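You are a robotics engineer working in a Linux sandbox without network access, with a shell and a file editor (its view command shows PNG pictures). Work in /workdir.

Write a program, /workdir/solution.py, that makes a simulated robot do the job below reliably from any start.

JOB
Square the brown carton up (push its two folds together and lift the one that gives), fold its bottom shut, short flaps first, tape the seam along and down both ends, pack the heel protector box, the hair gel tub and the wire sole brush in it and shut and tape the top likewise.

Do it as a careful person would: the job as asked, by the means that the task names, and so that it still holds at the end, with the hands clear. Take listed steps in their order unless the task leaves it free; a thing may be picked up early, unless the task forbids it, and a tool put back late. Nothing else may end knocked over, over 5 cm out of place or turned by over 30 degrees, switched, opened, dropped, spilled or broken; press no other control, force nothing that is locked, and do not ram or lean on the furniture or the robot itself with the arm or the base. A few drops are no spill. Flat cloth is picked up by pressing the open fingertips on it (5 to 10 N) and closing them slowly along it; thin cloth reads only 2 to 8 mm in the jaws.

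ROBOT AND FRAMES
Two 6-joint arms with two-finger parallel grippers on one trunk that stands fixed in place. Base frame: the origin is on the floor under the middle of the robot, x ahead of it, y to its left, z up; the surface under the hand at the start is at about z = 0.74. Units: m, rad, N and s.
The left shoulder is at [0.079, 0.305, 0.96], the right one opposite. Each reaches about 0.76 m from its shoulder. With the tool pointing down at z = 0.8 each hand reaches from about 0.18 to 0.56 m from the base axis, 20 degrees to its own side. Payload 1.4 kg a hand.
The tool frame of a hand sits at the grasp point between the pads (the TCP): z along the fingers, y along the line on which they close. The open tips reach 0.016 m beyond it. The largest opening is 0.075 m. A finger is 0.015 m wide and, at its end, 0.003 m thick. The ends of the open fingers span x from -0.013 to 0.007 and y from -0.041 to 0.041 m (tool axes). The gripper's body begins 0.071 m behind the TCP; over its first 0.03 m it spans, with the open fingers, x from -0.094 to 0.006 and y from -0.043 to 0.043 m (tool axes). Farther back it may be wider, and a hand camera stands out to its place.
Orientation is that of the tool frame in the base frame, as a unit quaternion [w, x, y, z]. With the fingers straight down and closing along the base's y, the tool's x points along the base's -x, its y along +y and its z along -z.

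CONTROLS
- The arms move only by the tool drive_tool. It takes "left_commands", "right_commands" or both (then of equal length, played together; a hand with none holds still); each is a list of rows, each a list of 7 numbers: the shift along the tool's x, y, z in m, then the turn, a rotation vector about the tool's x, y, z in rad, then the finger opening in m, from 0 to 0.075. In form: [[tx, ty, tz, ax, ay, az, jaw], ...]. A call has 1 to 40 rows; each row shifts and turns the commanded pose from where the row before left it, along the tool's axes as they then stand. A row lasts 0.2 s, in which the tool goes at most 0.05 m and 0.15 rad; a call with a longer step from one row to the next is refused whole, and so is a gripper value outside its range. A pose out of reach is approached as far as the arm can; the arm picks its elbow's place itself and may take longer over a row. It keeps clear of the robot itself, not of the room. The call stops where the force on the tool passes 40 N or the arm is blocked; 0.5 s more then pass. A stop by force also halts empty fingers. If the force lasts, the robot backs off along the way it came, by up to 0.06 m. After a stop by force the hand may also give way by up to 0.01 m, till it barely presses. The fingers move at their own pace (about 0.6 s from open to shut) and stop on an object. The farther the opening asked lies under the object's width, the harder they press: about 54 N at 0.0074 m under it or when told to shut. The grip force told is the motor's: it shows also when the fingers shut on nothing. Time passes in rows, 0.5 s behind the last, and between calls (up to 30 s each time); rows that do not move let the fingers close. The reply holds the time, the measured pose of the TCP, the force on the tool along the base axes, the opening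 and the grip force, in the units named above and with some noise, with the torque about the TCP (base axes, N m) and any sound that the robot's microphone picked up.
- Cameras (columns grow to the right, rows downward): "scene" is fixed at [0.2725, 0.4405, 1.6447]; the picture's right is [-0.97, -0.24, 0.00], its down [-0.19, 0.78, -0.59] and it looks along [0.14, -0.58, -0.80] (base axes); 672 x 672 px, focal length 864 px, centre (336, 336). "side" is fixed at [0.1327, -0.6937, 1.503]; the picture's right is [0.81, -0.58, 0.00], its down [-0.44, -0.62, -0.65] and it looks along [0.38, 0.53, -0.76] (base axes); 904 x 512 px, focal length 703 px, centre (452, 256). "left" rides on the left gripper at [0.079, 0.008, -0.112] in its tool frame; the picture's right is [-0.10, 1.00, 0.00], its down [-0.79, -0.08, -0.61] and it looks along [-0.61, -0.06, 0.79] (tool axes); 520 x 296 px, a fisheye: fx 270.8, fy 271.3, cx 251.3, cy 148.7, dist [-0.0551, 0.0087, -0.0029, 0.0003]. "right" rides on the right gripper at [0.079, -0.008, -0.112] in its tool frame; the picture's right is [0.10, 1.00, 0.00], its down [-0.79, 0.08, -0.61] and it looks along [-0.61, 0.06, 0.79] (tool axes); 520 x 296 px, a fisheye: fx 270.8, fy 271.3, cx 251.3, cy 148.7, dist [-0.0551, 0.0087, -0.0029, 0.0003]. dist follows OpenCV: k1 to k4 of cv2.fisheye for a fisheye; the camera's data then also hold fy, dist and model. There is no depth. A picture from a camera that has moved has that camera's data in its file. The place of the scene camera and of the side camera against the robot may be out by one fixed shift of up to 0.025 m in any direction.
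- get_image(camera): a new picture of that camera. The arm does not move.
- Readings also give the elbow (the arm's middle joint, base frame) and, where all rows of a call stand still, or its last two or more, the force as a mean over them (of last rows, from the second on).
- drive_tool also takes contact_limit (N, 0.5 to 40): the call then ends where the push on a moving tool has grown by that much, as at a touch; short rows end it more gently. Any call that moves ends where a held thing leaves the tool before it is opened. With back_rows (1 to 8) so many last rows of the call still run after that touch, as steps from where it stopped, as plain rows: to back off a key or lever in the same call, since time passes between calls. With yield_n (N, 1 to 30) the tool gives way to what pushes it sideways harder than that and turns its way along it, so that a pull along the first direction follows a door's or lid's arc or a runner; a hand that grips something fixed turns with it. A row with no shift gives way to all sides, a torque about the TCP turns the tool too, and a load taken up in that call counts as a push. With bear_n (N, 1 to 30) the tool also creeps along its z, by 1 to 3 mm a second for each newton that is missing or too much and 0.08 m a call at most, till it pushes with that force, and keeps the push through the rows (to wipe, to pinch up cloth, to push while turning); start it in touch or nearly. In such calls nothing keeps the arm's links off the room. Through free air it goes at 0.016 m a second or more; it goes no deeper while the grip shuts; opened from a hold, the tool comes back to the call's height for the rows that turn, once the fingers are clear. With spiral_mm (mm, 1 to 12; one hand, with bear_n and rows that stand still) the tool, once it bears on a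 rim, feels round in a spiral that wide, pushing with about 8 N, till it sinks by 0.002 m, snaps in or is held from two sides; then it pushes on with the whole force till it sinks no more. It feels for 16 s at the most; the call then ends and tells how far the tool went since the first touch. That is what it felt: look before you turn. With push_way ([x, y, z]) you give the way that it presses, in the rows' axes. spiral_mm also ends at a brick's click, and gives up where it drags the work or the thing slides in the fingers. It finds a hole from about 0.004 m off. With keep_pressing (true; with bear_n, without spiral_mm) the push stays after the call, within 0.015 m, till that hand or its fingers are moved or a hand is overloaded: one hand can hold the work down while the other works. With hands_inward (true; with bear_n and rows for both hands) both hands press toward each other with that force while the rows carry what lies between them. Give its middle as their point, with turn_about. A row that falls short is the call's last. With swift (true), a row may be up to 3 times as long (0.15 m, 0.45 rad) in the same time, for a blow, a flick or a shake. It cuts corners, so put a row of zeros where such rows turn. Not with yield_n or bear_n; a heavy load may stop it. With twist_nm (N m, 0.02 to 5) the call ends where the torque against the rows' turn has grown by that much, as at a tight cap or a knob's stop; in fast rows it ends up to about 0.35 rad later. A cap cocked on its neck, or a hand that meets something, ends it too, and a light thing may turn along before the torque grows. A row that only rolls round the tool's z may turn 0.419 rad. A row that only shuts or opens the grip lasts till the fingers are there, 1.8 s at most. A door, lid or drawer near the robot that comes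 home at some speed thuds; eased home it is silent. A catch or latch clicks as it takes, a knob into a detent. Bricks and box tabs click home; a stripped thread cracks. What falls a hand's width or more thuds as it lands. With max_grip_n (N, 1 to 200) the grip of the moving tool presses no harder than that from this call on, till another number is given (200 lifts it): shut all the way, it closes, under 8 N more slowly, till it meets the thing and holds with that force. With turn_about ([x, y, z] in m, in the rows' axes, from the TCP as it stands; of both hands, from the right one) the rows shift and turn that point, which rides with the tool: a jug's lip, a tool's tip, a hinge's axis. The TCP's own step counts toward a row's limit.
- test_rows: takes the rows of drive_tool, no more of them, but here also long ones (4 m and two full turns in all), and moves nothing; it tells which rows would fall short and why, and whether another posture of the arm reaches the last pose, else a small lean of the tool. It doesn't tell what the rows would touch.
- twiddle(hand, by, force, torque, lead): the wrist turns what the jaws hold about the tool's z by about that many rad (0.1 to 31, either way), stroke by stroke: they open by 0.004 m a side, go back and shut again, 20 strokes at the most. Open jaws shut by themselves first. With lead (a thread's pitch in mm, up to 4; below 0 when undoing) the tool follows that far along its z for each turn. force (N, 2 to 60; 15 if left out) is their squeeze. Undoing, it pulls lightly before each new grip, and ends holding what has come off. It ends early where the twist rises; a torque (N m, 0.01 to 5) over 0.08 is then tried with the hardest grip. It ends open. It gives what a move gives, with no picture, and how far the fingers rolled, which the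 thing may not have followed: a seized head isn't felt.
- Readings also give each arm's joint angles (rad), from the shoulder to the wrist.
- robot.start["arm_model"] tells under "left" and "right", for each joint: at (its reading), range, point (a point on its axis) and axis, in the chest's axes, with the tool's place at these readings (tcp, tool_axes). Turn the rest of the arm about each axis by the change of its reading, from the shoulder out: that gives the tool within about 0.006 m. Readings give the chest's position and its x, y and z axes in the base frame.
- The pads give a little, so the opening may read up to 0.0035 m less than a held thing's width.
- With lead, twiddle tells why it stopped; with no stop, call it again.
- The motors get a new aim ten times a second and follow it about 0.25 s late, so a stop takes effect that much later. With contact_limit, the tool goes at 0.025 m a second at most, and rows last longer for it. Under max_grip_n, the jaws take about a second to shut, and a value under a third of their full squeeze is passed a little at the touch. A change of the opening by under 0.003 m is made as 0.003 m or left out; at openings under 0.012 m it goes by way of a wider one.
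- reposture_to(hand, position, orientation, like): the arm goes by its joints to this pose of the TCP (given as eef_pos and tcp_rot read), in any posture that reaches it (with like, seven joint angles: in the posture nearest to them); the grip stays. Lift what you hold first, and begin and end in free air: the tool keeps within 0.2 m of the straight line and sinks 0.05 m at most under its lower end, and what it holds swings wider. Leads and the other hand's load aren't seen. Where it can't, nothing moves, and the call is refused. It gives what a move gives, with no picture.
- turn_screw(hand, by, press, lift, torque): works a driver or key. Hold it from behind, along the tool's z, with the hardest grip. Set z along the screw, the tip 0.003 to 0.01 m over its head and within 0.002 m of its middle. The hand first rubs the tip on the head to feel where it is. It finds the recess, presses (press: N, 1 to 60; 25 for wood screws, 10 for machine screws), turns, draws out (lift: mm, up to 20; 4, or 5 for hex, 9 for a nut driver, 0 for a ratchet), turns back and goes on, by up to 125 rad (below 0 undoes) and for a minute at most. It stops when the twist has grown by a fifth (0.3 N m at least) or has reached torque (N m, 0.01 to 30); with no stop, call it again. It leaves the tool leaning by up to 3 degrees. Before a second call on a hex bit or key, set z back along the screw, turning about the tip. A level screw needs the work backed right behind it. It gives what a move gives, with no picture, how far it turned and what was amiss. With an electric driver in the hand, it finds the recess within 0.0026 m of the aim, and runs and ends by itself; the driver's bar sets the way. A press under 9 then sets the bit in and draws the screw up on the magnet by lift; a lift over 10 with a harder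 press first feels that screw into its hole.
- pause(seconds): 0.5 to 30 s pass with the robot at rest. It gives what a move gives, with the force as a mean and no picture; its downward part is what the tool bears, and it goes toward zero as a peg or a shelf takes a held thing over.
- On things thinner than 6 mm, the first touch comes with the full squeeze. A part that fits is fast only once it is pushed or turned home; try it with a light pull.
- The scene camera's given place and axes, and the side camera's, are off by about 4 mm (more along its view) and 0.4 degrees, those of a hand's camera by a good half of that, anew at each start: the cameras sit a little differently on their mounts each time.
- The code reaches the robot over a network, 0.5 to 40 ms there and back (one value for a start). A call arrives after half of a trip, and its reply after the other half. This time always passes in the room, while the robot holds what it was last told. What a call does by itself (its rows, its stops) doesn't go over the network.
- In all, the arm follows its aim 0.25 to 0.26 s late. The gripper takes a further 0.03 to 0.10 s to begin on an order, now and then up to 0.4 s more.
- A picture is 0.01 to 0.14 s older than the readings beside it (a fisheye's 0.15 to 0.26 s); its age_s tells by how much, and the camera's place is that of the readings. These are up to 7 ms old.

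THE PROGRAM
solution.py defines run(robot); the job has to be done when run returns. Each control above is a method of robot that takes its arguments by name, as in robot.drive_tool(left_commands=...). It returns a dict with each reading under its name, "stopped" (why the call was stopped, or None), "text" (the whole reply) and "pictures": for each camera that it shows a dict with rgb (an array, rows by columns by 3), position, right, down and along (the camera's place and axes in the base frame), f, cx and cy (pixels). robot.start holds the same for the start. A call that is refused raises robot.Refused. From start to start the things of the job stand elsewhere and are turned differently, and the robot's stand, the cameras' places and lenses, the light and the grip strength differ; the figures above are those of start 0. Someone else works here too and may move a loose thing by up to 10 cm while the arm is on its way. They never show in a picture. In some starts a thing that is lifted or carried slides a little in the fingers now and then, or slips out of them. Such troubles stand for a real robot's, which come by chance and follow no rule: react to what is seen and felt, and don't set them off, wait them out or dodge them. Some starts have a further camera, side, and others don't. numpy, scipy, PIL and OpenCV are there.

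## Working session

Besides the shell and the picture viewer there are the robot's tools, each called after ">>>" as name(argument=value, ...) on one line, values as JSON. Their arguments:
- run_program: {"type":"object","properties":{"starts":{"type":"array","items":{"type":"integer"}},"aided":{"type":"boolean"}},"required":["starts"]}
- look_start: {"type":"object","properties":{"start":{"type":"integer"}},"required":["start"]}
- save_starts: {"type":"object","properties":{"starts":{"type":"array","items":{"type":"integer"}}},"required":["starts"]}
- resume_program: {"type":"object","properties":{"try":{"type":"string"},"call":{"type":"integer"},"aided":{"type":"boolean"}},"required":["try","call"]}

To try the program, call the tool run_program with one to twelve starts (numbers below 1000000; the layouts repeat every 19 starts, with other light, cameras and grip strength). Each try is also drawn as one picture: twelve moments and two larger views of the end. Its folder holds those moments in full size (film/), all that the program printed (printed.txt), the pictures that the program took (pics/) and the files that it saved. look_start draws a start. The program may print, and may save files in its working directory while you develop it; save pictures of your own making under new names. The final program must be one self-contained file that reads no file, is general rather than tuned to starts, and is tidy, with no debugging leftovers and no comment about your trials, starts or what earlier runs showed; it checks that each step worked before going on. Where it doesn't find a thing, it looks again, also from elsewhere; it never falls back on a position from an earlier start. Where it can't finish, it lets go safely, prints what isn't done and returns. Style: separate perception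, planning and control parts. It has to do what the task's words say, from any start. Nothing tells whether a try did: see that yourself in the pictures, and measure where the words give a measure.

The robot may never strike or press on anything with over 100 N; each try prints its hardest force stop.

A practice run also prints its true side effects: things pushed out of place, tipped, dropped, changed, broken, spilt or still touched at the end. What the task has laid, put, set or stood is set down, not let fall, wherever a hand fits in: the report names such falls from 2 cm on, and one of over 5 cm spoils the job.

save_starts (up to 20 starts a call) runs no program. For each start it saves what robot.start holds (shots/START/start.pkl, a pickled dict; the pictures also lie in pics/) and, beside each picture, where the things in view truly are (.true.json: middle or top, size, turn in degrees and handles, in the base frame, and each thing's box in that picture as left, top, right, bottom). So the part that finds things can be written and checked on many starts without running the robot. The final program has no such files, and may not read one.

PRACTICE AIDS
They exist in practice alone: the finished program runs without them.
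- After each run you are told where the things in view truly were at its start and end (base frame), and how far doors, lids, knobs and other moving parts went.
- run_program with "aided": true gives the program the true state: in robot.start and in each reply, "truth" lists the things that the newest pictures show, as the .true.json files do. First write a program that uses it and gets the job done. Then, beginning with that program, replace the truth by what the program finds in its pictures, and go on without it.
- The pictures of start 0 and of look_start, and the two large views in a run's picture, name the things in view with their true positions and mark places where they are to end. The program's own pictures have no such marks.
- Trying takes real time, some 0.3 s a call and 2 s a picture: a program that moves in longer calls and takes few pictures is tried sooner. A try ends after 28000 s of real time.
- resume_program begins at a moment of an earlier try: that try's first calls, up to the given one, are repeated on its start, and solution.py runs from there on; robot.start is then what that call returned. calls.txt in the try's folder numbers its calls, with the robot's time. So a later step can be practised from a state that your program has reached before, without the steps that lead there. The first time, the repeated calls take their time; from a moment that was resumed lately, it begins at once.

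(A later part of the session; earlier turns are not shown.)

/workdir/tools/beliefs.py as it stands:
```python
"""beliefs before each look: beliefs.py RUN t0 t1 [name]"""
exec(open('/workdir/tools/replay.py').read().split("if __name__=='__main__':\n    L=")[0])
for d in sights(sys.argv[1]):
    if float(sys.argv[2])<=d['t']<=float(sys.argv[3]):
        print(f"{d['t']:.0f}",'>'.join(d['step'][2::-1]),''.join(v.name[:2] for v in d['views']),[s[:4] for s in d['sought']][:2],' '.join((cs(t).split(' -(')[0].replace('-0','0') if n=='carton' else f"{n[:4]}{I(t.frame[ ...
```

```bash
cd /workdir; cat src/d0_hands.py; for s in 118 122 127; do echo "=== $s"; grep "did not work\|@t\|elsewhere\|BUG\|tints\|Done" runs/119_start$s/dev.txt | cut -c1-200 | head -50; done
```

```text
# =============================================================================
# Control: what all steps are made of
# =============================================================================

# Each hand waits clear of the other one's work, with its camera toward the carton.
PARKS = {"left": pose((0.33, 0.3, 1.04), hand(-0.9, 0.6)), "right": pose((0.28, -0.55, 0.99), hand(0.35, 0.75))}
LOOKOUTS = vec((0.42, -0.2), (0.44, 0.14), (0.44, -0.55), (0.6, -0.6), (0.33, -0.65), (0.58, -0.1), (0.58, 0.2), (0.33, 0.2), (0.45, 0.42))


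def part(paths, first, last=None):
    return {arm: path[first:last] for arm, path in paths.items()}


class Load:
    """A thing in a hand: its frame in the hand's, and the stages by which it was taken."""

    def __init__(self, kind, hold, path):
        self.kind, self.hold, self.path = kind, hold, path


class Hands:
    """Both arms, guided by the eye."""

    def __init__(self, rig, eye):
        self.rig, self.eye = rig, eye
        self.left, self.right = rig.arms
        self.loads, self.homes = {}, {}  # what each hand holds, and where each thing was first taken from

    @property
    def carton(self):
        return self.eye.carton

    def solids(self):
        return [TABLE_TOP, *TRUNK, *self.eye.blocks(), *(self.carton.blocks() if self.carton else ())]

    def waiting(self, arm):
        """The claim of the other arm while it waits."""
        other = self.rig.other(arm)
        return other.claim([(PARKS[other.side], NO_FORCE)], OPEN)

    # ----- looking

    def park(self, *arms):
        for arm in arms or self.rig.arms:
            if gap(arm.aim, PARKS[arm.side])[0] > 0.015:
                self.rig.travel(arm, PARKS[arm.side], self.solids(), OPEN)

    def view(self, arm, target, sought=(), wall=None):
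        """Look at a point with that hand's camera from close by, once the other hand is out of the way."""
        other = self.rig.other(arm)
        self.park(other)
        path = plan_lookout(arm, target, self.solids(), other.claim(), wall)
        self.rig.travel(arm, path[0][0] if path else PARKS[arm.side], self.solids(), OPEN)
        self.eye.look(sought=sought)

    def search(self, name, arm=None):
        """Look for a thing where it should be, and then from elsewhere. Returns whether it is clearly seen."""
        eye, spots = self.eye, [vec(*spot, TABLE) for spot in LOOKOUTS]
        first = eye.whereabouts(name)
        if first is not None:
            spots = [first] + sorted(spots, key=lambda spot: math.dist(spot, first))
        for spot in spots:
            self.view(arm or (self.left if spot[1] > -0.05 else self.right), spot, [name])
            if eye.seen(name) and eye.sure(name):
                return True
            if eye.lost(name) and name != "carton":
                eye.drop(name, eye.forget(name)[:3, 3])
            arm = None
        return False

    def find(self, name, arm=None):
        """Search for a thing. Except for the carton, a faint sighting will do if there is no better one."""
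        if not self.search(name, arm) and (name == "carton" or not self.eye.knows(name)):
            raise Trouble("the %s is not found" % name)

    def inspect(self, expected, arm):
        """See what a step has made of the carton."""
        self.eye.expect(expected)
        self.find("carton", arm)

    def glance(self, expected):
        """Look at the carton with the hands where they are."""
        self.eye.expect(expected)
        self.eye.look()

    # ----- getting to a thing

    def approach(self, paths, *jaws):
        """Bring the hands to the first stages of their paths."""
        if not paths or not all(paths.values()):
            raise OutOfReach("the hands cannot get there")
        for (arm, path), jaw in reversed(list(zip(paths.items(), jaws))):
            self.rig.travel(arm, path[0][0], self.solids(), jaw)
        for arm in paths:
            self.rig.settle(arm)
        return paths

    def reach(self, name, plan, *jaws):
        """Approach the paths that plan() gives, look from there, and plan again if the thing is not where it was."""
        for _ in range(4):
            before, paths = self.eye.frame(name), self.approach(plan(), *jaws)
            self.eye.look([arm.side for arm in paths])
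            if self.eye.lost(name):
                break
            moved = amiss(before, self.eye.frame(name))
            if moved < 0.015:
                return paths if moved < 0.004 else self.approach(plan(), *jaws)
        raise Trouble("the %s is not where it was" % name)

    def pinch(self, *arms):
        """Shut the fingers on flaps."""
        self.rig.follow({}, dict.fromkeys(arms, SHUT), max_grip_n=FULL_GRIP)
        if not all(0.0012 < arm.width < 0.006 for arm in arms):
            raise Trouble("the fingers missed a flap")

    # ----- taking and leaving

    def take(self, arm, kind, plan):
        """Grip a thing and lift it by the first three stages of the path that plan() gives; returns all of that path."""
        rig = self.rig
        self.park(rig.other(arm))
        path = self.reach(kind.name, lambda: {arm: plan()}, kind.jaw)[arm]
        if self.eye.kind(kind.name) is not kind:
            raise Trouble("the %s lies in another way" % kind.name)
        rig.move(arm, path[1], speed=0.08)
        before = self.eye.frame(kind.name)
        self.eye.look([arm.side])
        if math.dist(before[:3, 3], self.eye.whereabouts(kind.name)) > 0.012:
            raise Trouble("the %s is not where it was" % kind.name)
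        rig.settle(arm)
        rig.grip(arm, SHUT, max_grip_n=kind.squeeze)
        DBG('took', kind.name, arm.width)
        if abs(arm.width - kind.girth) > 0.008 + 0.005 * kind.fallen:
            self.eye.upset(kind.name)
            raise Trouble("the fingers missed the " + kind.name)
        self.homes.setdefault(kind.name, self.eye.frame(kind.name))
        self.loads[arm] = Load(kind, inverse(arm.pose) @ self.eye.forget(kind.name), path[:3])
        self.bear(arm)
        rig.move(arm, path[2], speed=0.08)
        self.bear(arm)
        return path

    def bear(self, arm, look=False):
        """Make sure that a hand still has its load, if need be see how that sits, and return it."""
        load = self.loads[arm]
        hold = self.eye.see_held(load.kind, arm, load.hold) if look else None
        if arm.width < load.kind.girth / 2:
            raise Trouble("the %s has slipped out" % load.kind.name)
        if look: DBG('held', None if hold is None else (I((inverse(load.hold) @ hold)[:3, 3], 1000), I(rotvec((inverse(load.hold) @ hold)[:3, :3]) / DEG)))
        load.hold = load.hold if hold is None else hold
        arm.carry(placed(load.hold, load.kind.balls), load.kind.weight, apply(load.hold, load.kind.heavy_at))
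        return load

    def release(self, arm, jaw):
        """Open the fingers and note where the load is left."""
        load = self.loads.pop(arm)
        arm.carry()
        self.eye.set_down(load.kind, arm.pose @ load.hold)
        self.rig.grip(arm, jaw)

    def put(self, arm, path=None):
        """Set the load down by the stages of taking it somewhere, or else where it came from."""
        rig, load = self.rig, self.bear(arm)
        back, there, lifted = path or load.path
        rig.travel(arm, lifted[0], self.solids(), speed=0.18)
        self.bear(arm)
        rig.settle(arm)
        rig.move(arm, there, speed=0.06)
        arm.carry()
        rig.move(arm, (there[0], -Z * 2), speed=0.06)
        rig.move(arm, there)
        self.release(arm, load.kind.jaw)
        rig.move(arm, back, speed=0.1)
        self.eye.look([arm.side])

    def withdraw(self, arm):
        """Ease off and draw a hand out of what it was doing."""
        arm.relax()
        self.rig.move(arm, arm.pose, speed=0.1)
        if arm not in self.loads and arm.jaw < arm.width - 0.001:
            self.rig.grip(arm, arm.width + 0.016)
        path = plan_withdrawal(arm, Obstacles(self.solids(), self.rig.other(arm).claim()))
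        if path:
            self.rig.move(arm, *path, speed=0.08)

    def let_go(self):
        """Put down what the hands hold and park them."""
        self.rig.rest(1.0)
        for arm, load in list(self.loads.items()):
            if arm.width < load.kind.girth / 2:
                self.eye.drop(self.loads.pop(arm).kind.name, arm.pose[:3, 3])
                arm.carry()
        for arm in self.rig.arms:
            if gap(arm.pose, PARKS[arm.side])[0] > 0.03:
                self.withdraw(arm)
        for arm in list(self.loads):
            self.park(self.rig.other(arm))
            self.put(arm)
        self.park()
        if self.carton:
            self.eye.expect(self.carton.released())

    def achieve(self, done, step, tries):
        """Repeat a step till it is seen to have worked; after a mishap, let go and find the carton first."""
        upset = False
        for tried in range(tries + 1):
            try:
                if upset:
                    self.let_go()
                    if self.carton:
                        self.inspect(self.carton, self.right)
                    SHOW('again')
                    MARK()
                if done():
                    return True
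                upset = False
                if tried < tries:
                    step()
                    MARK()
            except Exception as trouble:  # a refused call or a fit that breaks down is a mishap, too
                print("A step did not work:", trouble)
                WHERE(trouble)
                upset = True
        return False
=== 118
<t64.4 c31> Done: finding the things
<t106.4 c58> Done: laying the tape gun ready
<t284.7 c150> Done: squaring the carton up
<t722.5 c414> tints [0.17, 0.18, 0.17, -0.0, None]
A step did not work: the carton is not where it was
   @t820.6 shut>tape>clamp>reach 
<t905.7 c514> tints [0.17, 0.17, 0.18, -0.0, None]
A step did not work: the carton is not where it was
   @t1016.1 shut>tape>clamp>reach 
<t1105.8 c624> tints [0.17, 0.18, 0.17, -0.0, None]
A step did not work: the carton is not where it was
   @t1215.8 shut>tape>clamp>reach 
<t1310.3 c735> tints [0.17, 0.17, 0.17, -0.0, None]
A step did not work: the carton is not where it was
   @t1418.9 shut>tape>clamp>reach 
<t1505.2 c845> tints [0.17, 0.17, 0.18, -0.0, None]
A step did not work: the carton is not where it was
   @t1609.9 shut>tape>clamp>reach 
<t1701.0 c955> tints [0.17, 0.16, 0.18, 0.01, None]
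A step did not work: the carton is not where it was
   @t1806.7 shut>tape>clamp>reach 
<t1895.9 c1065> tints [0.17, 0.17, 0.17, -0.01, None]
A step did not work: the carton is not where it was
   @t2004.3 shut>tape>clamp>reach 
<t2087.9 c1176> tints [0.16, 0.18, 0.18, -0.01, None]
A step did not work: the carton is not where it was
   @t2190.9 shut>tape>clamp>reach 
=== 122
<t35.8 c32> Done: finding the things
<t56.9 c59> Done: laying the tape gun ready
<t128.0 c121> Done: squaring the carton up
A step did not work: stopped in row 30 (right hand): the held thing left the tool; the commanded pose is now the measured one
   @t317.1 shut>tape>approach>travel>move>_logged>follow 
<t335.1 c305> A step did not work: the gun is not found
   @t400.4 shut>tape>move_gun>find 
<t416.3 c377> A step did not work: the gun is not found
   @t480.6 shut>tape>move_gun>find 
<t496.2 c449> A step did not work: the gun is not found
   @t560.0 shut>tape>move_gun>find 
<t575.5 c521> A step did not work: the gun is not found
   @t640.2 shut>tape>move_gun>find 
<t656.0 c593> A step did not work: the gun is not found
   @t722.2 shut>tape>move_gun>find 
<t737.3 c665> A step did not work: the gun is not found
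   @t801.3 shut>tape>move_gun>find 
<t816.9 c737> A step did not work: the gun is not found
   @t879.5 shut>tape>move_gun>find 
=== 127
<t34.2 c31> Done: finding the things
<t55.7 c58> Done: laying the tape gun ready
<t126.3 c121> Done: squaring the carton up
<t422.9 c378> tints [0.15, 0.14, 0.15, 0.14, None]
<t434.6 c391> Done: shutting and taping the bottom
<t561.8 c496> Done: turning the carton over
<t607.1 c541> Done: packing the heel protector box
<t651.5 c586> Done: packing the hair gel tub
<t725.2 c659> Done: packing the wire sole brush
A step did not work: stopped in row 1 (left hand): the arm was blocked (arm near the other arm); the commanded pose is now the measured one
   @t775.9 shut>crease_left_flap>work_in>creep>_logged>follow 
A step did not work: stopped in row 2 (left hand): the arm was blocked (arm near the other arm); the commanded pose is now the measured one
   @t918.6 shut>crease_left_flap>work_in>creep>_logged>follow 
A step did not work: stopped in row 3 (left hand): the arm was blocked (arm near the other arm); the commanded pose is now the measured one
   @t983.8 shut>crease_left_flap>work_in>creep>_logged>follow 
A step did not work: stopped in row 3 (left hand): the arm was blocked (arm near the other arm); the commanded pose is now the measured one
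   @t1044.5 shut>crease_left_flap>work_in>creep>_logged>follow 
A step did not work: out of reach
   @t1107.2 shut>crease_left_flap>work_in>creep>_logged>follow 
A step did not work: stopped in row 1 (left hand): the force on the tool passed its limit at 40 N (the readings are from after the stop); the commanded pose is now the measured one
   @t1184.4 shut>crease_left_flap>grip>_logged>follow 
A step did not work: stopped in row 4 (left hand): the arm was blocked; the commanded pose is now the measured one
   @t1249.1 shut>crease_left_flap>work_in>creep>_logged>follow 
A step did not work: out of reach
   @t1315.7 shut>crease_left_flap>work_in>creep>_logged>follow 
```

```bash
cd /workdir; sed -n 1,400p runs/119_start118/dev.txt | grep -v "^ *$" | awk '/Done: squaring/{f=1} f' | cut -c1-170 | head -90; ls runs/119_start118 runs/119_start118/film; cat tools/pics.py | head -30
```

```text
<t284.7 c150> Done: squaring the carton up
place (440 -210 -56)
carry left c(440 -210 854) yaw-56 z(0 0 100) sk6 +(5 0 1 -0) -(-5 -1 -3 0) (0.46, 0.0186, 0.0191)
[carried] ?
<t314.5 c176> [both] ?
[sheared] ?
[square] ?
[turned] ?
[braced] ?
  <row 1 (left hand): the held thing left the tool>[pinched 0.0234] ?
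[creased] ?
<t412.4 c230> [trapped] ?
<t456.2 c268> [rolled] ?
<t477.2 c286> [rolled] ?
<t510.4 c305> took gun 0.022
[clamp] ?
held None
felt (1 -1 -0)
felt (-0 -0 10)
felt (0 0 -2)
felt (-13 17 0)
felt (-4 5 0)
  <snap>[taped] ?
<t722.5 c414> tints [0.17, 0.18, 0.17, -0.0, None]
took gun 0.022
A step did not work: the carton is not where it was
   @t820.6 shut>tape>clamp>reach 
[again] ?
<t905.7 c514> tints [0.17, 0.17, 0.18, -0.0, None]
took gun 0.022
A step did not work: the carton is not where it was
   @t1016.1 shut>tape>clamp>reach 
[again] ?
<t1105.8 c624> tints [0.17, 0.18, 0.17, -0.0, None]
took gun 0.022
A step did not work: the carton is not where it was
   @t1215.8 shut>tape>clamp>reach 
[again] ?
<t1310.3 c735> tints [0.17, 0.17, 0.17, -0.0, None]
took gun 0.022
A step did not work: the carton is not where it was
   @t1418.9 shut>tape>clamp>reach 
[again] ?
<t1505.2 c845> tints [0.17, 0.17, 0.18, -0.0, None]
took gun 0.022
A step did not work: the carton is not where it was
   @t1609.9 shut>tape>clamp>reach 
[again] ?
<t1701.0 c955> tints [0.17, 0.16, 0.18, 0.01, None]
took gun 0.022
A step did not work: the carton is not where it was
   @t1806.7 shut>tape>clamp>reach 
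[again] ?
<t1895.9 c1065> tints [0.17, 0.17, 0.17, -0.01, None]
took gun 0.022
A step did not work: the carton is not where it was
   @t2004.3 shut>tape>clamp>reach 
[again] ?
<t2087.9 c1176> tints [0.16, 0.18, 0.18, -0.01, None]
took gun 0.022
A step did not work: the carton is not where it was
   @t2190.9 shut>tape>clamp>reach 
runs/119_start118:
calls.txt
dev.txt
film
film.png
log.pkl
pics
printed.txt
sights.pkl
solution.py

runs/119_start118/film:
00_0s.png
01_1169s.png
02_1488s.png
03_1636s.png
04_1779s.png
05_1877s.png
06_1959s.png
07_2030s.png
08_2106s.png
09_2146s.png
10_2162s.png
11_2191s.png
"""raw pictures of looks: pics.py RUN t:cam[:x0,y0,x1,y1[,k]] ..."""
exec(open('/workdir/tools/replay.py').read().split("if __name__=='__main__':\n    L=")[0])
L=sights(sys.argv[1]); ims=[]
for a in sys.argv[2:]:
    t,cam,*box=a.split(':'); d=min(L,key=lambda d:abs(d['t']-float(t)))
    im=next(cv2.imdecode(v.rgb,1) for v in d['views'] if v.name==cam)[:,:,::-1].copy()
    if box:
        b=[float(x) for x in box[0].split(',')]; im=im[int(b[1]):int(b[3]),int(b[0]):int(b[2])]; k=b[4] if len(b)>4 else 1; im=cv2.resize(im,None,fx=k,fy=k,interpolation=cv2.INTER_CUBIC)
    cv2.putText(im,f"{d['t']:.0f} {cam}",(3,14),0,0.5,(0,255,255),1); ims.append(im)
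tile(ims,width=1570)
```

```bash
cd /workdir; cat src/b4_eye.py
```

```text
def spread_of(thing, shift, turn):
    """By how much the numbers of a thing at rest may be off, if its place is known so well."""
    if not isinstance(thing, Carton):
        return vec(shift, shift, *((0.006, 0.1, 0.1) if thing.kind.fallen else (0.003, 0.01, 0.01)), turn)
    if thing.flat:
        return vec(shift, shift, 0.0005, 0.003, 0.003, turn, *[0.01] * 9)
    loose = {-1: 0.03 if thing.upright else 0.1, 1: 0.08 if thing.shut else 0.12}
    flaps = np.repeat([0.002 if end in thing.taped else loose[end] for end in (-1, 1)], 4)
    return vec(shift, shift, 0.0015, 0.015, 0.015, turn, 0.03 if thing.taped else 0.12, *flaps)


class Eye:
    """Looks, and keeps a belief about the things on the table and about the robot's own flaws."""

    NAMES = ("carton", *(kind.name for kind in (Gun, *GOODS, Board)))
    ENOUGH, FAIR = 25, 0.36  # a thing is seen with so many points of its edges in view, and so much support for them
    SURE = 18  # with less evidence than this a thing may be a chance likeness
    FAINT = {TUB.name: 0.26, BRUSH.name: 0.26}  # what is glossy or rounded is only missed with less support than this

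    def __init__(self, rig):
        self.rig, self.belief, self.fit, self.last_seen = rig, Belief(), None, None
        self.kinds = {kind.name: [kind] for kind in (Gun, *GOODS, Board)}  # the ways in which each thing may lie
        self.hints = {}  # where to look first for the things that are forgotten
        self.proofs = {}  # the best evidence that there has been for each thing
        for arm in rig.arms:
            self.belief = self.belief.with_(arm.side, arm.flaws, Flaws.SPREAD)
        self.fixed = [name for name in rig.robot.start["pictures"] if name not in SIDES]
        for name in self.fixed:
            camera = Thing(None, View(rig.robot.start["pictures"][name], name).told)
            self.belief = self.belief.with_(name, camera, [0.012] * 3 + [0.007] * 3)

    @property
    def carton(self):
        return self.belief.guesses.get("carton")

    @property
    def board(self):
        """The board as a block; far below the table while it is not found."""
        return self.belief.guesses.get("board", Thing(Board, pose())).hull()[0]

    def knows(self, name):
        return name in self.belief.guesses

    def sure(self, name):
        return self.proofs.get(name, 0) >= self.SURE

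    def frame(self, name):
        return self.belief.guesses[name].frame

    def kind(self, name):
        return self.belief.guesses[name].kind

    def whereabouts(self, name):
        """Where a thing is, or else where it was last; None if it has never been seen."""
        return self.frame(name)[:3, 3] if self.knows(name) else self.hints.get(name)

    def packed(self, name):
        return self.knows(name) and self.knows("carton") and self.carton.upright and self.carton.holds(self.frame(name)[:3, 3])

    def blocks(self, but=()):
        """All that stands on the table besides the carton, as plain blocks."""
        return [BACKGROUND] + [block for name, thing in self.belief.things().items() if name not in ("carton", *but) and not self.packed(name)
                               for block in thing.hull()]

    def expect(self, carton):
        self.belief = self.belief.with_("carton", carton, spread_of(carton, 0.015, 0.12))

    def forget(self, name):
        """Forget a thing that is taken or gone; returns where it lay."""
        frame, self.belief = self.frame(name), self.belief.without(name)
        self.hints[name], self.proofs[name] = frame[:3, 3], 0
        return frame

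    def set_down(self, kind, frame):
        """Expect a thing that has left a hand to lie level, right under that place."""
        thing = Thing(kind, pose((*frame[:2, 3], kind.level), rot(Z * yaw_of(frame))))
        self.belief, self.proofs[kind.name] = self.belief.with_(kind.name, thing, spread_of(thing, 0.008, 0.1)), self.SURE

    def drop(self, name, point):
        """Note that a thing has fallen from near a point, and may lie in any way."""
        self.kinds[name], self.hints[name] = FALLEN[name], vec(*point[:2], TABLE)

    def upset(self, name):
        """Note that a thing may have been knocked over where it lies."""
        self.kinds[name] = FALLEN[name]
        self.set_down(FALLEN[name][0], self.frame(name))

    def see_held(self, kind, arm, hold):
        """The frame of a held thing in the hand's, as the pictures show it; None if they do not."""
        thing, axes = Thing(HeldGun if kind is Gun else kind, arm.pose @ hold), arm.pose[:3, :3]
        ways = np.block([[axes, np.cross(axes.T, axes @ hold[:3, 3]).T], [0 * axes, axes]])
        self.belief = self.belief.with_(kind.name, thing, kind.play, ways)
        self.look(held=kind.name)
        frame = self.forget(kind.name)
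        return inverse(arm.pose) @ frame if self.seen(kind.name) else None

    def glimpse(self, name):
        """Whether at least the paint of a good is seen inside of the open carton; it is then taken to lie there."""
        shape = Thing(self.kinds[name][0], pose(Z * (TABLE + 0.02)))
        for place in likely_places(shape, self.fit.views, self.carton.blocks(), 1, (self.carton.frame[:2, 3], 0.08)):
            self.belief = self.belief.with_(name, place, spread_of(place, 0.015, 0.12))
        return self.packed(name)

    def seen(self, name, fit=None):
        support, count = (fit or self.fit).support(name)
        return count >= self.ENOUGH and support >= self.FAIR

    def lost(self, name, fit=None):
        support, count = (fit or self.fit).support(name)
        return count >= self.ENOUGH and support < self.FAINT.get(name, self.FAIR)

    def tint(self, frame):
        """How much redder the carton is at a frame's origin than to either side of it; None if no picture shows that.

        Red less green is taken, as a share of the card's brightness, since white glare on the tape does not alter that.
        """
        points = apply(frame, np.array([(x, y, 0) for y in (-0.052, 0.052, -0.006, 0.006) for x in (-0.008, 0, 0.008)]))
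        scenery, tints = Scenery([block for thing in self.belief.things().values() for block in thing.blocks()]), []
        for view in self.fit.views:
            sight = points - view.place
            shown = view.shows(points) & (scenery.cast(view.place, unit(sight))[0] > np.linalg.norm(sight, axis=1) - 0.006)
            shown = shown.reshape(4, 3).all(1)
            if shown[:2].any() and shown[2:].all() and unit(sight[-1]) @ frame[:3, 2] < -0.25:
                red, green, _ = view.colours(view.project(points.reshape(4, 3, 3))).mean(1).T
                beside = np.flatnonzero(shown[:2])
                tints.append(((red - green)[2:].min() - (red - green)[beside].max()) / (red[beside].max() + 8))
        return max(tints, default=None)

    def look(self, hands=SIDES, sought=(), held=None):
        """Take pictures, follow up all that they show and search them for the things sought."""
        self.rig.rest()
        self.digest([self._view(name, held is None) for name in (*self.fixed, *hands)], sought, held)
        for arm in self.rig.arms:
            arm.calibrate(self.belief.guesses[arm.side])

    def _view(self, name, cargo_hides):
        own = next((arm for arm in self.rig.arms if arm.side == name), None)
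        view = View(self.rig.robot.get_image(camera=name)["pictures"][name], name, own and own.stance)
        for arm in self.rig.arms:
            balls = arm.body.balls(arm.q, arm.body.hand(arm.width))[:9 if arm is own else None] + (0, 0, 0, 0.008)
            view.balls = np.vstack([view.balls, balls, placed(arm.pose, arm.cargo if cargo_hides else [])])
        if own:
            view.mask_hand(own.reading, own.width)
        return view

    def digest(self, views, sought=(), held=None):
        prior = self.belief
        for name in prior.things():
            prior = prior.loosened(name, np.pad((0.002, 0.002, 0, 0, 0, 0.015), (0, len(prior.spans[name]) - 6)))
        fit = self._first_fit(prior, views)
        for name, thing in prior.things().items():
            if name == "carton":
                fit = self._follow_carton(fit, thing)
            elif name != held and self._doubted(name, fit):
                fit = self._seek(fit, name, self._shapes(name) if thing.kind.fallen else [thing], (thing.frame[:2, 3], 0.14))
        for name in sought:
            goods = [fit.belief.guesses[good.name].frame[:2, 3] for good in GOODS if good.name in fit.belief.guesses]
            if not self.sure(name) and (name != "board" or goods):
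                found = self._seek(fit, name, self._shapes(name), (np.mean(goods, 0), 0.12) if name == "board" else None)
                fit = found if found.evidence(name) > self.proofs.get(name, 0) else fit
        if "carton" in fit.belief.guesses and fit.belief.guesses["carton"].flat:
            fit = self._try_half_turn(fit)
        self.belief, self.fit = fit.belief, fit
        if self.seen("carton"):
            self.last_seen = self.carton
        for name in self.belief.things():
            self.proofs[name] = max(self.proofs.get(name, 0), fit.evidence(name))
            if name not in ("carton", held) and not self.packed(name) and not self.kind(name).fallen:
                self._put_on_support(name)

    def _doubted(self, name, fit):
        """Whether a thing is in view but shows so poorly that it may lie elsewhere, or after a fall in another way."""
        support, count = fit.support(name)
        return count >= self.ENOUGH and support < (0.6 if self.kind(name).fallen and not self.packed(name) else 0.45)

    def _shapes(self, name):
        """A thing that is sought, in each of the ways in which it may lie."""
        if name == "carton":
            return [Carton.lying(0.4, 0, 0, 88 * DEG)]
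        return [Thing(kind, pose((0.4, 0, kind.level))) for kind in self.kinds[name]]

    @staticmethod
    def _first_fit(prior, views):
        """The fit of what is known; where a wrist's offsets are still in doubt, the best of several."""
        doubtful = [number for view in views if view.stance for number in prior.spans[view.name][3:6]
                    if prior.covariance[number, number] > (1.5 * DEG) ** 2]
        if not doubtful:
            return Fit(prior, views)
        steps = np.eye(len(prior.covariance) + 6 * len(views))[doubtful] * 4 * DEG
        return max((Fit(prior, views, (40, 20, 10, 5), step) for step in (0 * steps[0], *steps, *-steps)), key=lambda fit: fit.score)

    def _follow_carton(self, fit, expected):
        """The fit with the carton as expected, or else as it was before, or else in any way in which it may have fallen."""
        fit = self._try_flaps(fit)
        for shapes, distance in (([expected, self.last_seen or expected], 0.12), ([expected, *expected.ways_to_rest()], 0.25)):
            support, count = fit.support("carton")
            if support > (0.4 if expected.shut else 0.48) or count < self.ENOUGH:
                break
            found = self._seek(fit, "carton", shapes, (expected.frame[:2, 3], distance))
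            fit = fit if found is fit else self._try_flaps(found)
        return fit

    def _seek(self, fit, name, shapes, near=None):
        """The fit with a thing put where it is seen best, in one of the ways in which it may lie."""
        others = [block for key, thing in fit.belief.things().items() if key not in (name, "board") for block in thing.blocks()]
        fit.place_cameras()
        places = [place for shape in shapes for place in likely_places(shape, fit.views, others, 4, near)]
        return self._try_places(fit, name, [place.named_like(shapes[0]) for place in places] if name == "carton" else places)

    def _try_places(self, fit, name, places):
        """The best of the fit and those with a thing at other places."""
        known, change, tries = fit.prior.without(name), np.delete(fit.change, fit.prior.spans.get(name, [])), []
        for place in places:
            spread = spread_of(place, 0.015, 0.12)
            tries.append(Fit(known.with_(name, place, spread), fit.views, (16, 8, 5), np.insert(change, len(known.covariance), 0 * spread)))
        DBG2('seek', name, [(round(t.score), np.round(t.support(name), 2).tolist()) for t in tries], round(fit.score))
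        return max([fit] + [attempt for attempt in tries if self.seen(name, attempt)], key=lambda attempt: attempt.score)

    def _try_half_turn(self, fit):
        """The fit with the flat carton the other way round, if that is clearly better. Only its slits tell the two ways apart."""
        sheet = fit.belief.guesses["carton"]
        other = self._try_places(fit, "carton", [sheet.moved(turn_about(sheet.frame[:3, 3], Z * math.pi) @ sheet.frame)])
        return other if other.score > fit.score + 8 else fit

    def _try_flaps(self, fit):
        """The fit with other angles for the flaps at the carton's open end, where these show better.

        A flap whose edges are found is only tried upright, and so is a short one beside a long one that is folded, unless
        it is trapped under that. A flap that is down shows less well. A long one that is held down can only have been missed.
        """
        for side in (NEAR, FAR, LEFT, RIGHT):
            carton, angles = fit.prior.guesses["carton"], fit.belief.guesses["carton"].flaps[1] / DEG
            held = side in (NEAR, FAR) and angles[side] > 72
            if held or fit.support("carton", [3 * side + 2])[0] > 0.5:
                others = [5] * int(angles[side] > 60)
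            else:
                others = (5, 85) if side in (LEFT, RIGHT) and angles[[NEAR, FAR]].max() > 25 else range(-21, 100, 13)
            if carton.flat or 1 in carton.taped or not others:
                continue
            change, tries = fit.change.copy(), []
            change[fit.prior.spans["carton"][11 + side]] = 0
            for angle in others:
                prior = fit.prior.loosened("carton", 0.1 * np.eye(15)[11 + side])
                prior.guesses["carton"] = carton.folded({side: angle * DEG})
                tries.append(Fit(prior, fit.views, (6,), change))
            best = max(tries, key=lambda attempt: attempt.score)
            best = Fit(best.prior, fit.views, (8, 5), best.change)
            DBG2('flap', side, round(fit.belief.guesses["carton"].flaps[1][side] / DEG), np.round(fit.support("carton", [3 * side + 2]), 2), '>', round(best.belief.guesses["carton"].flaps[1][side] / DEG), np.round(best.support("carton", [3 * side + 2]), 2), round(best.score - fit.score))
            angle, (support, count) = best.belief.guesses["carton"].flaps[1][side] / DEG, best.support("carton", [3 * side + 2])
            shown = count >= self.ENOUGH and support > np.interp(angle, (50, 75), (0.53, 0.38))
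            if shown and best.score > fit.score + (30 if held else 10) and angle < (20 if held else 105):
                fit = best
        return fit

    def _put_on_support(self, name):
        """Use that a thing lies level, on the table or on the board."""
        frame, board = self.frame(name), self.board
        inside = (board.half - np.abs(apply(inverse(board.frame), frame[:3, 3])))[:2].min() if self.knows("board") else 0
        level = self.kind(name).level if name in ("gun", "board") else TABLE + 2 * board.half[2] * (inside > 0)
        if name in ("gun", "board") or abs(inside) > 0.01:
            for number, change in zip((2, 3, 4), (level - frame[2, 3], frame[1, 2], -frame[0, 2])):
                self.belief = self.belief.pinned(name, number, change, 0.001 if number == 2 else 0.005)
```

```bash
cd /workdir; python3 tools/beliefs.py 119_start118 590 830 cart 2>&1 | cut -c1-200; python3 tools/pics.py 119_start118 700:scene 710:scene 722:left 722:scene 780:left 780:scene; cp tmp/a.png tmp/a1.png
```

```text
603 tape>bear>see_held scsileri [] c(439 -205 856) yaw-51 z(1 0 100) sk0 +(82 93 87 90)
652 shut>tape>glance scsileri [] c(439 -206 856) yaw-51 z(1 0 100) sk1 +(90 90 90 90)
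711 shut>tape>put scsiri [] c(432 -185 861) yaw-52 z(1 -1 100) sk2 +(90 90 90 90)
730 find>search>view scsileri ['cart'] c(433 -183 862) yaw-50 z(1 -1 100) sk2 +(90 90 90 90)
745 find>search>view scsileri ['cart'] c(428 -181 861) yaw-49 z(-1 -2 100) sk7 +(90 90 90 90)
758 find>search>view scsileri ['cart'] c(429 -180 861) yaw-49 z(-1 -2 100) sk7 +(90 90 90 90)
775 find>search>view scsileri ['cart'] c(429 -180 861) yaw-49 z(-1 -2 100) sk7 +(90 90 90 90)
780 shut>tape_is_on>view scsileri [] c(438 -206 854) yaw-49 z(1 0 100) sk2 +(90 90 90 90)
784 shut>tape_is_on>view scsileri [] c(438 -205 854) yaw-48 z(1 0 100) sk1 +(90 90 90 90)
792 tape>take>reach scsiri [] c(438 -206 853) yaw-48 z(1 0 100) sk1 +(90 90 90 90)
803 shut>tape>take scsiri [] c(438 -205 853) yaw-49 z(1 0 100) sk1 +(90 90 90 90)
821 tape>clamp>reach scsile [] c(438 -204 853) yaw-49 z(1 0 100) sk1 +(90 90 90 90)
```

View /workdir/tmp/a1.png

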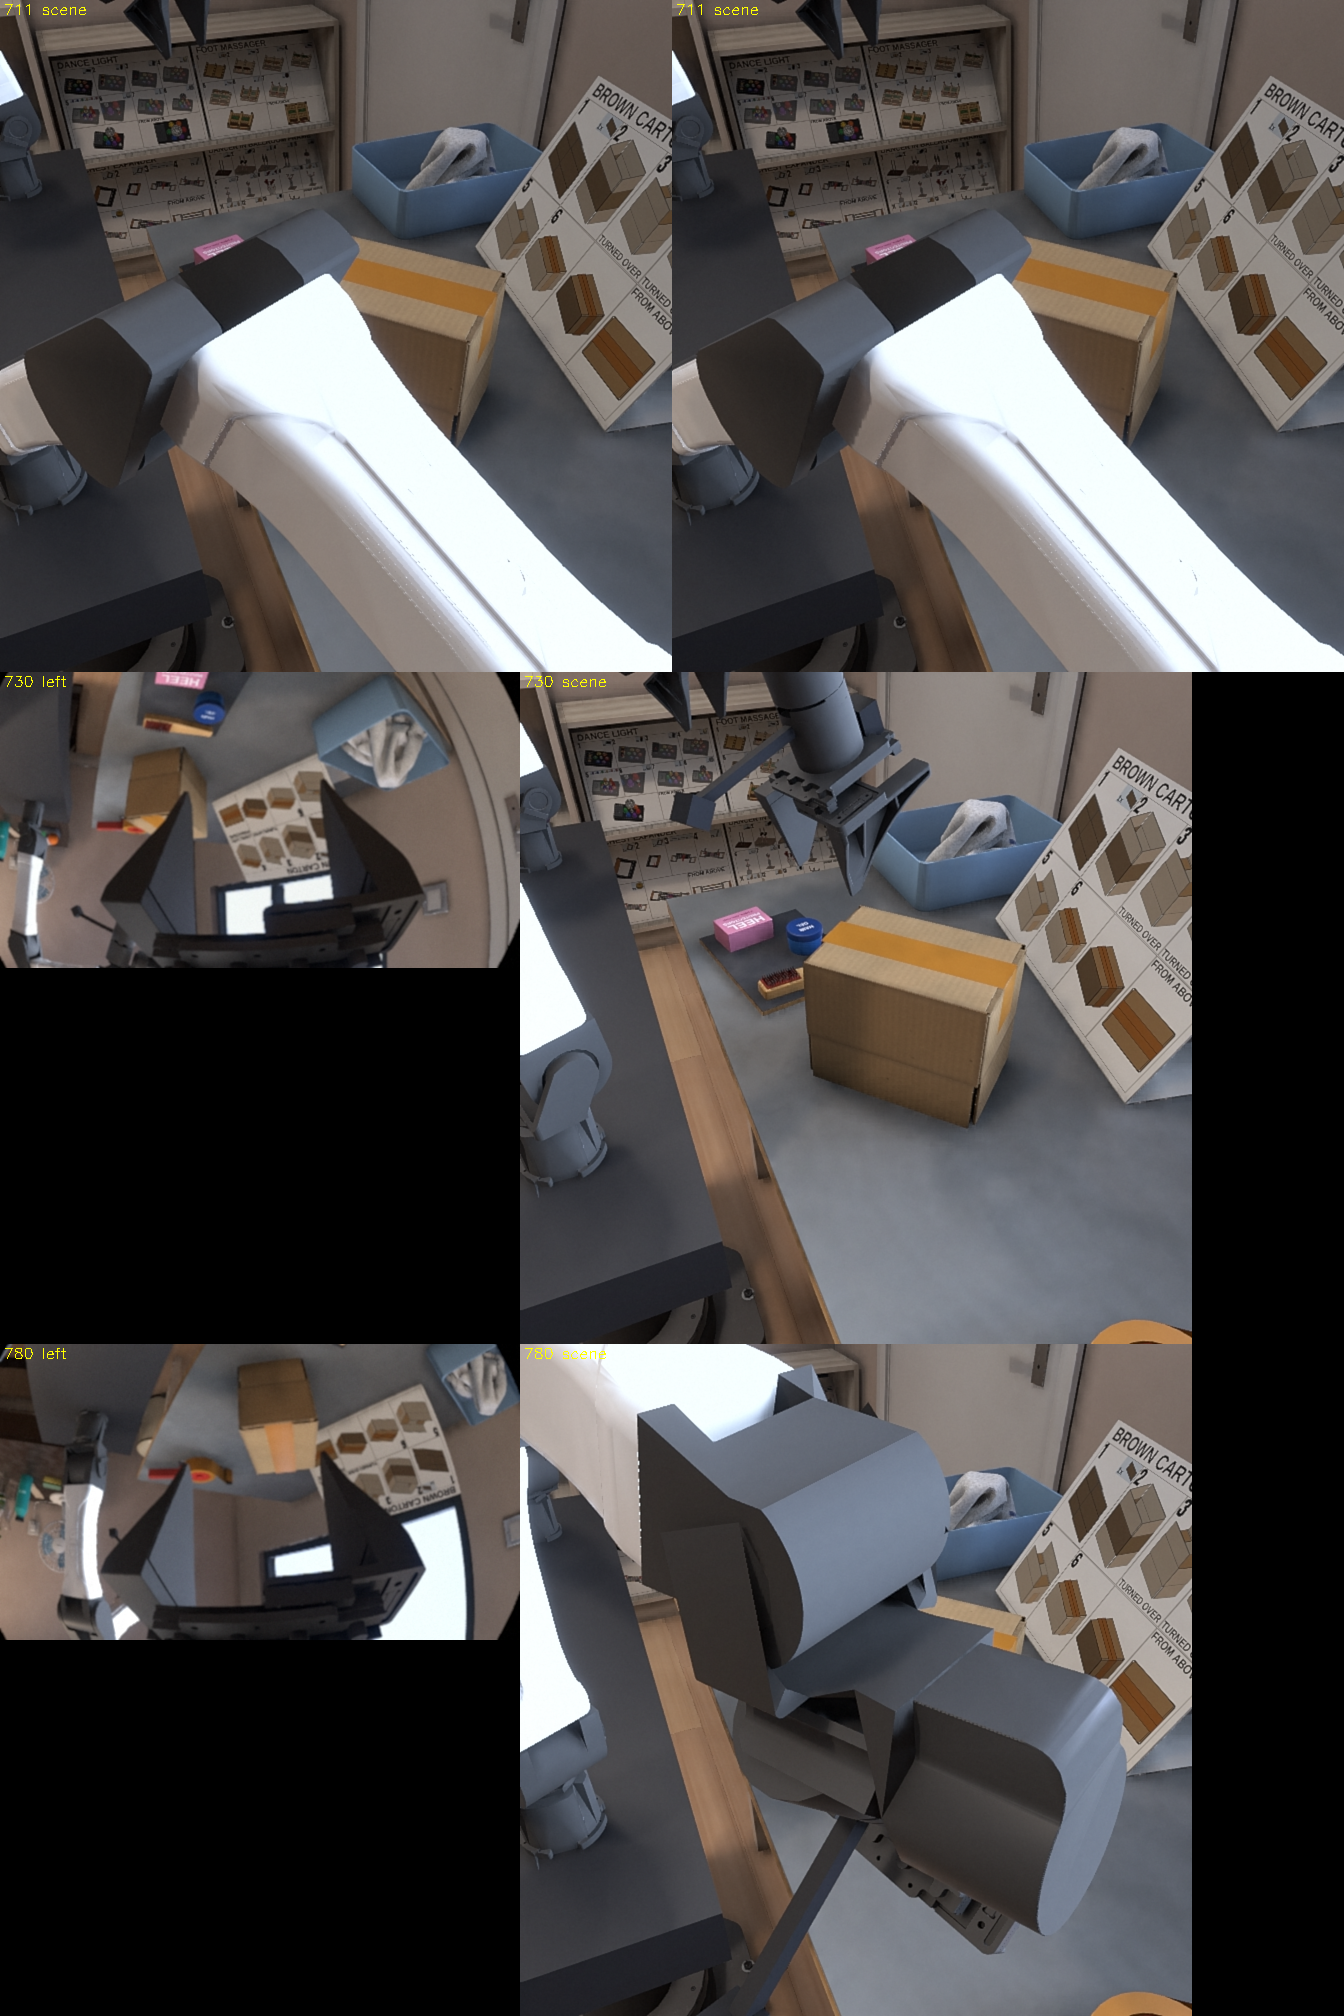

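```bash
cd /workdir; cat tmp/fl.py; cat tmp/tint.py; python3 tmp/tint.py 119_start118 775 780 784 2>&1 | tail -20; cp tmp/a.png tmp/a1.png
```

```text
exec(open('/workdir/tools/replay.py').read().split("if __name__=='__main__':\n    L=")[0])
S=sights(sys.argv[1]); ims=[]
for t in sys.argv[2:]:
    d=min(S,key=lambda d:abs(d['t']-float(t))); eye=redo(d)
    print(d['t'],cs(d['prior'].guesses['carton']),'>',cs(eye.carton),np.round(eye.fit.support('carton'),2))
    for im in show(eye.fit,1.6,only='carton'): im=np.ascontiguousarray(im[:420,:520]); cv2.putText(im,f"{d['t']:.0f}",(3,14),0,0.5,(0,255,255),1); ims.append(im)
tile(ims,width=1560)
exec(open('/workdir/tools/replay.py').read().split("if __name__=='__main__':\n    L=")[0])
S=sights(sys.argv[1]); ims=[]
for t in sys.argv[2:]:
    d=min(S,key=lambda d:abs(d['t']-float(t))); eye=Eye.__new__(Eye); eye.belief=d['prior']; eye.last_seen=d['last_seen']; eye.hints={}; eye.proofs=d['proofs']; eye.kinds=d['kinds']
    eye.digest(views_of(d),d['sought']); print(d['t'],cs(eye.carton),eye.fit.support('carton'))
    for v in eye.fit.views:
        raw=next(cv2.imdecode(w.rgb,1) for w in d['views'] if w.name==v.name)[:,:,::-1].copy()
        c=v.project(eye.carton.frame[:3,3][None])[0]; k=3 if v.name in('left','right') else 2
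        im=cv2.resize(raw,None,fx=k,fy=k,interpolation=cv2.INTER_CUBIC)
        for f in eye.carton.way_of_tape():
            for p in v.project(apply(f,np.array([(x, y, 0) for y in (-0.052, 0.052, -0.006, 0.006) for x in (-0.008, 0, 0.008)]))): cv2.circle(im,(int((p[0]+.5)*k),int((p[1]+.5)*k)),1,(0,255,255),-1)
        x0,y0=int(c[0]*k-260),int(c[1]*k-260)
        if 0<c[0]<raw.shape[1] and 0<c[1]<raw.shape[0]:
            im=im[max(0,y0):y0+520,max(0,x0):x0+520].copy(); cv2.putText(im,f"{d['t']:.0f} {v.name}",(3,14),0,0.5,(0,255,255),1); ims.append(im)
tile(ims,width=1570)
775.2 c(438 -206 854) yaw-49 z(1 -0 100) sk2 +(90 90 90 90) -(3 2 2 3) (np.float64(0.4998268207915464), 526)
779.9 c(438 -205 854) yaw-48 z(1 0 100) sk1 +(90 90 90 90) -(3 1 1 2) (np.float64(0.5357844756957462), 742)
784.1 c(438 -206 853) yaw-48 z(1 0 100) sk1 +(90 90 90 90) -(3 0 0 2) (np.float64(0.5495011411325618), 584)
```

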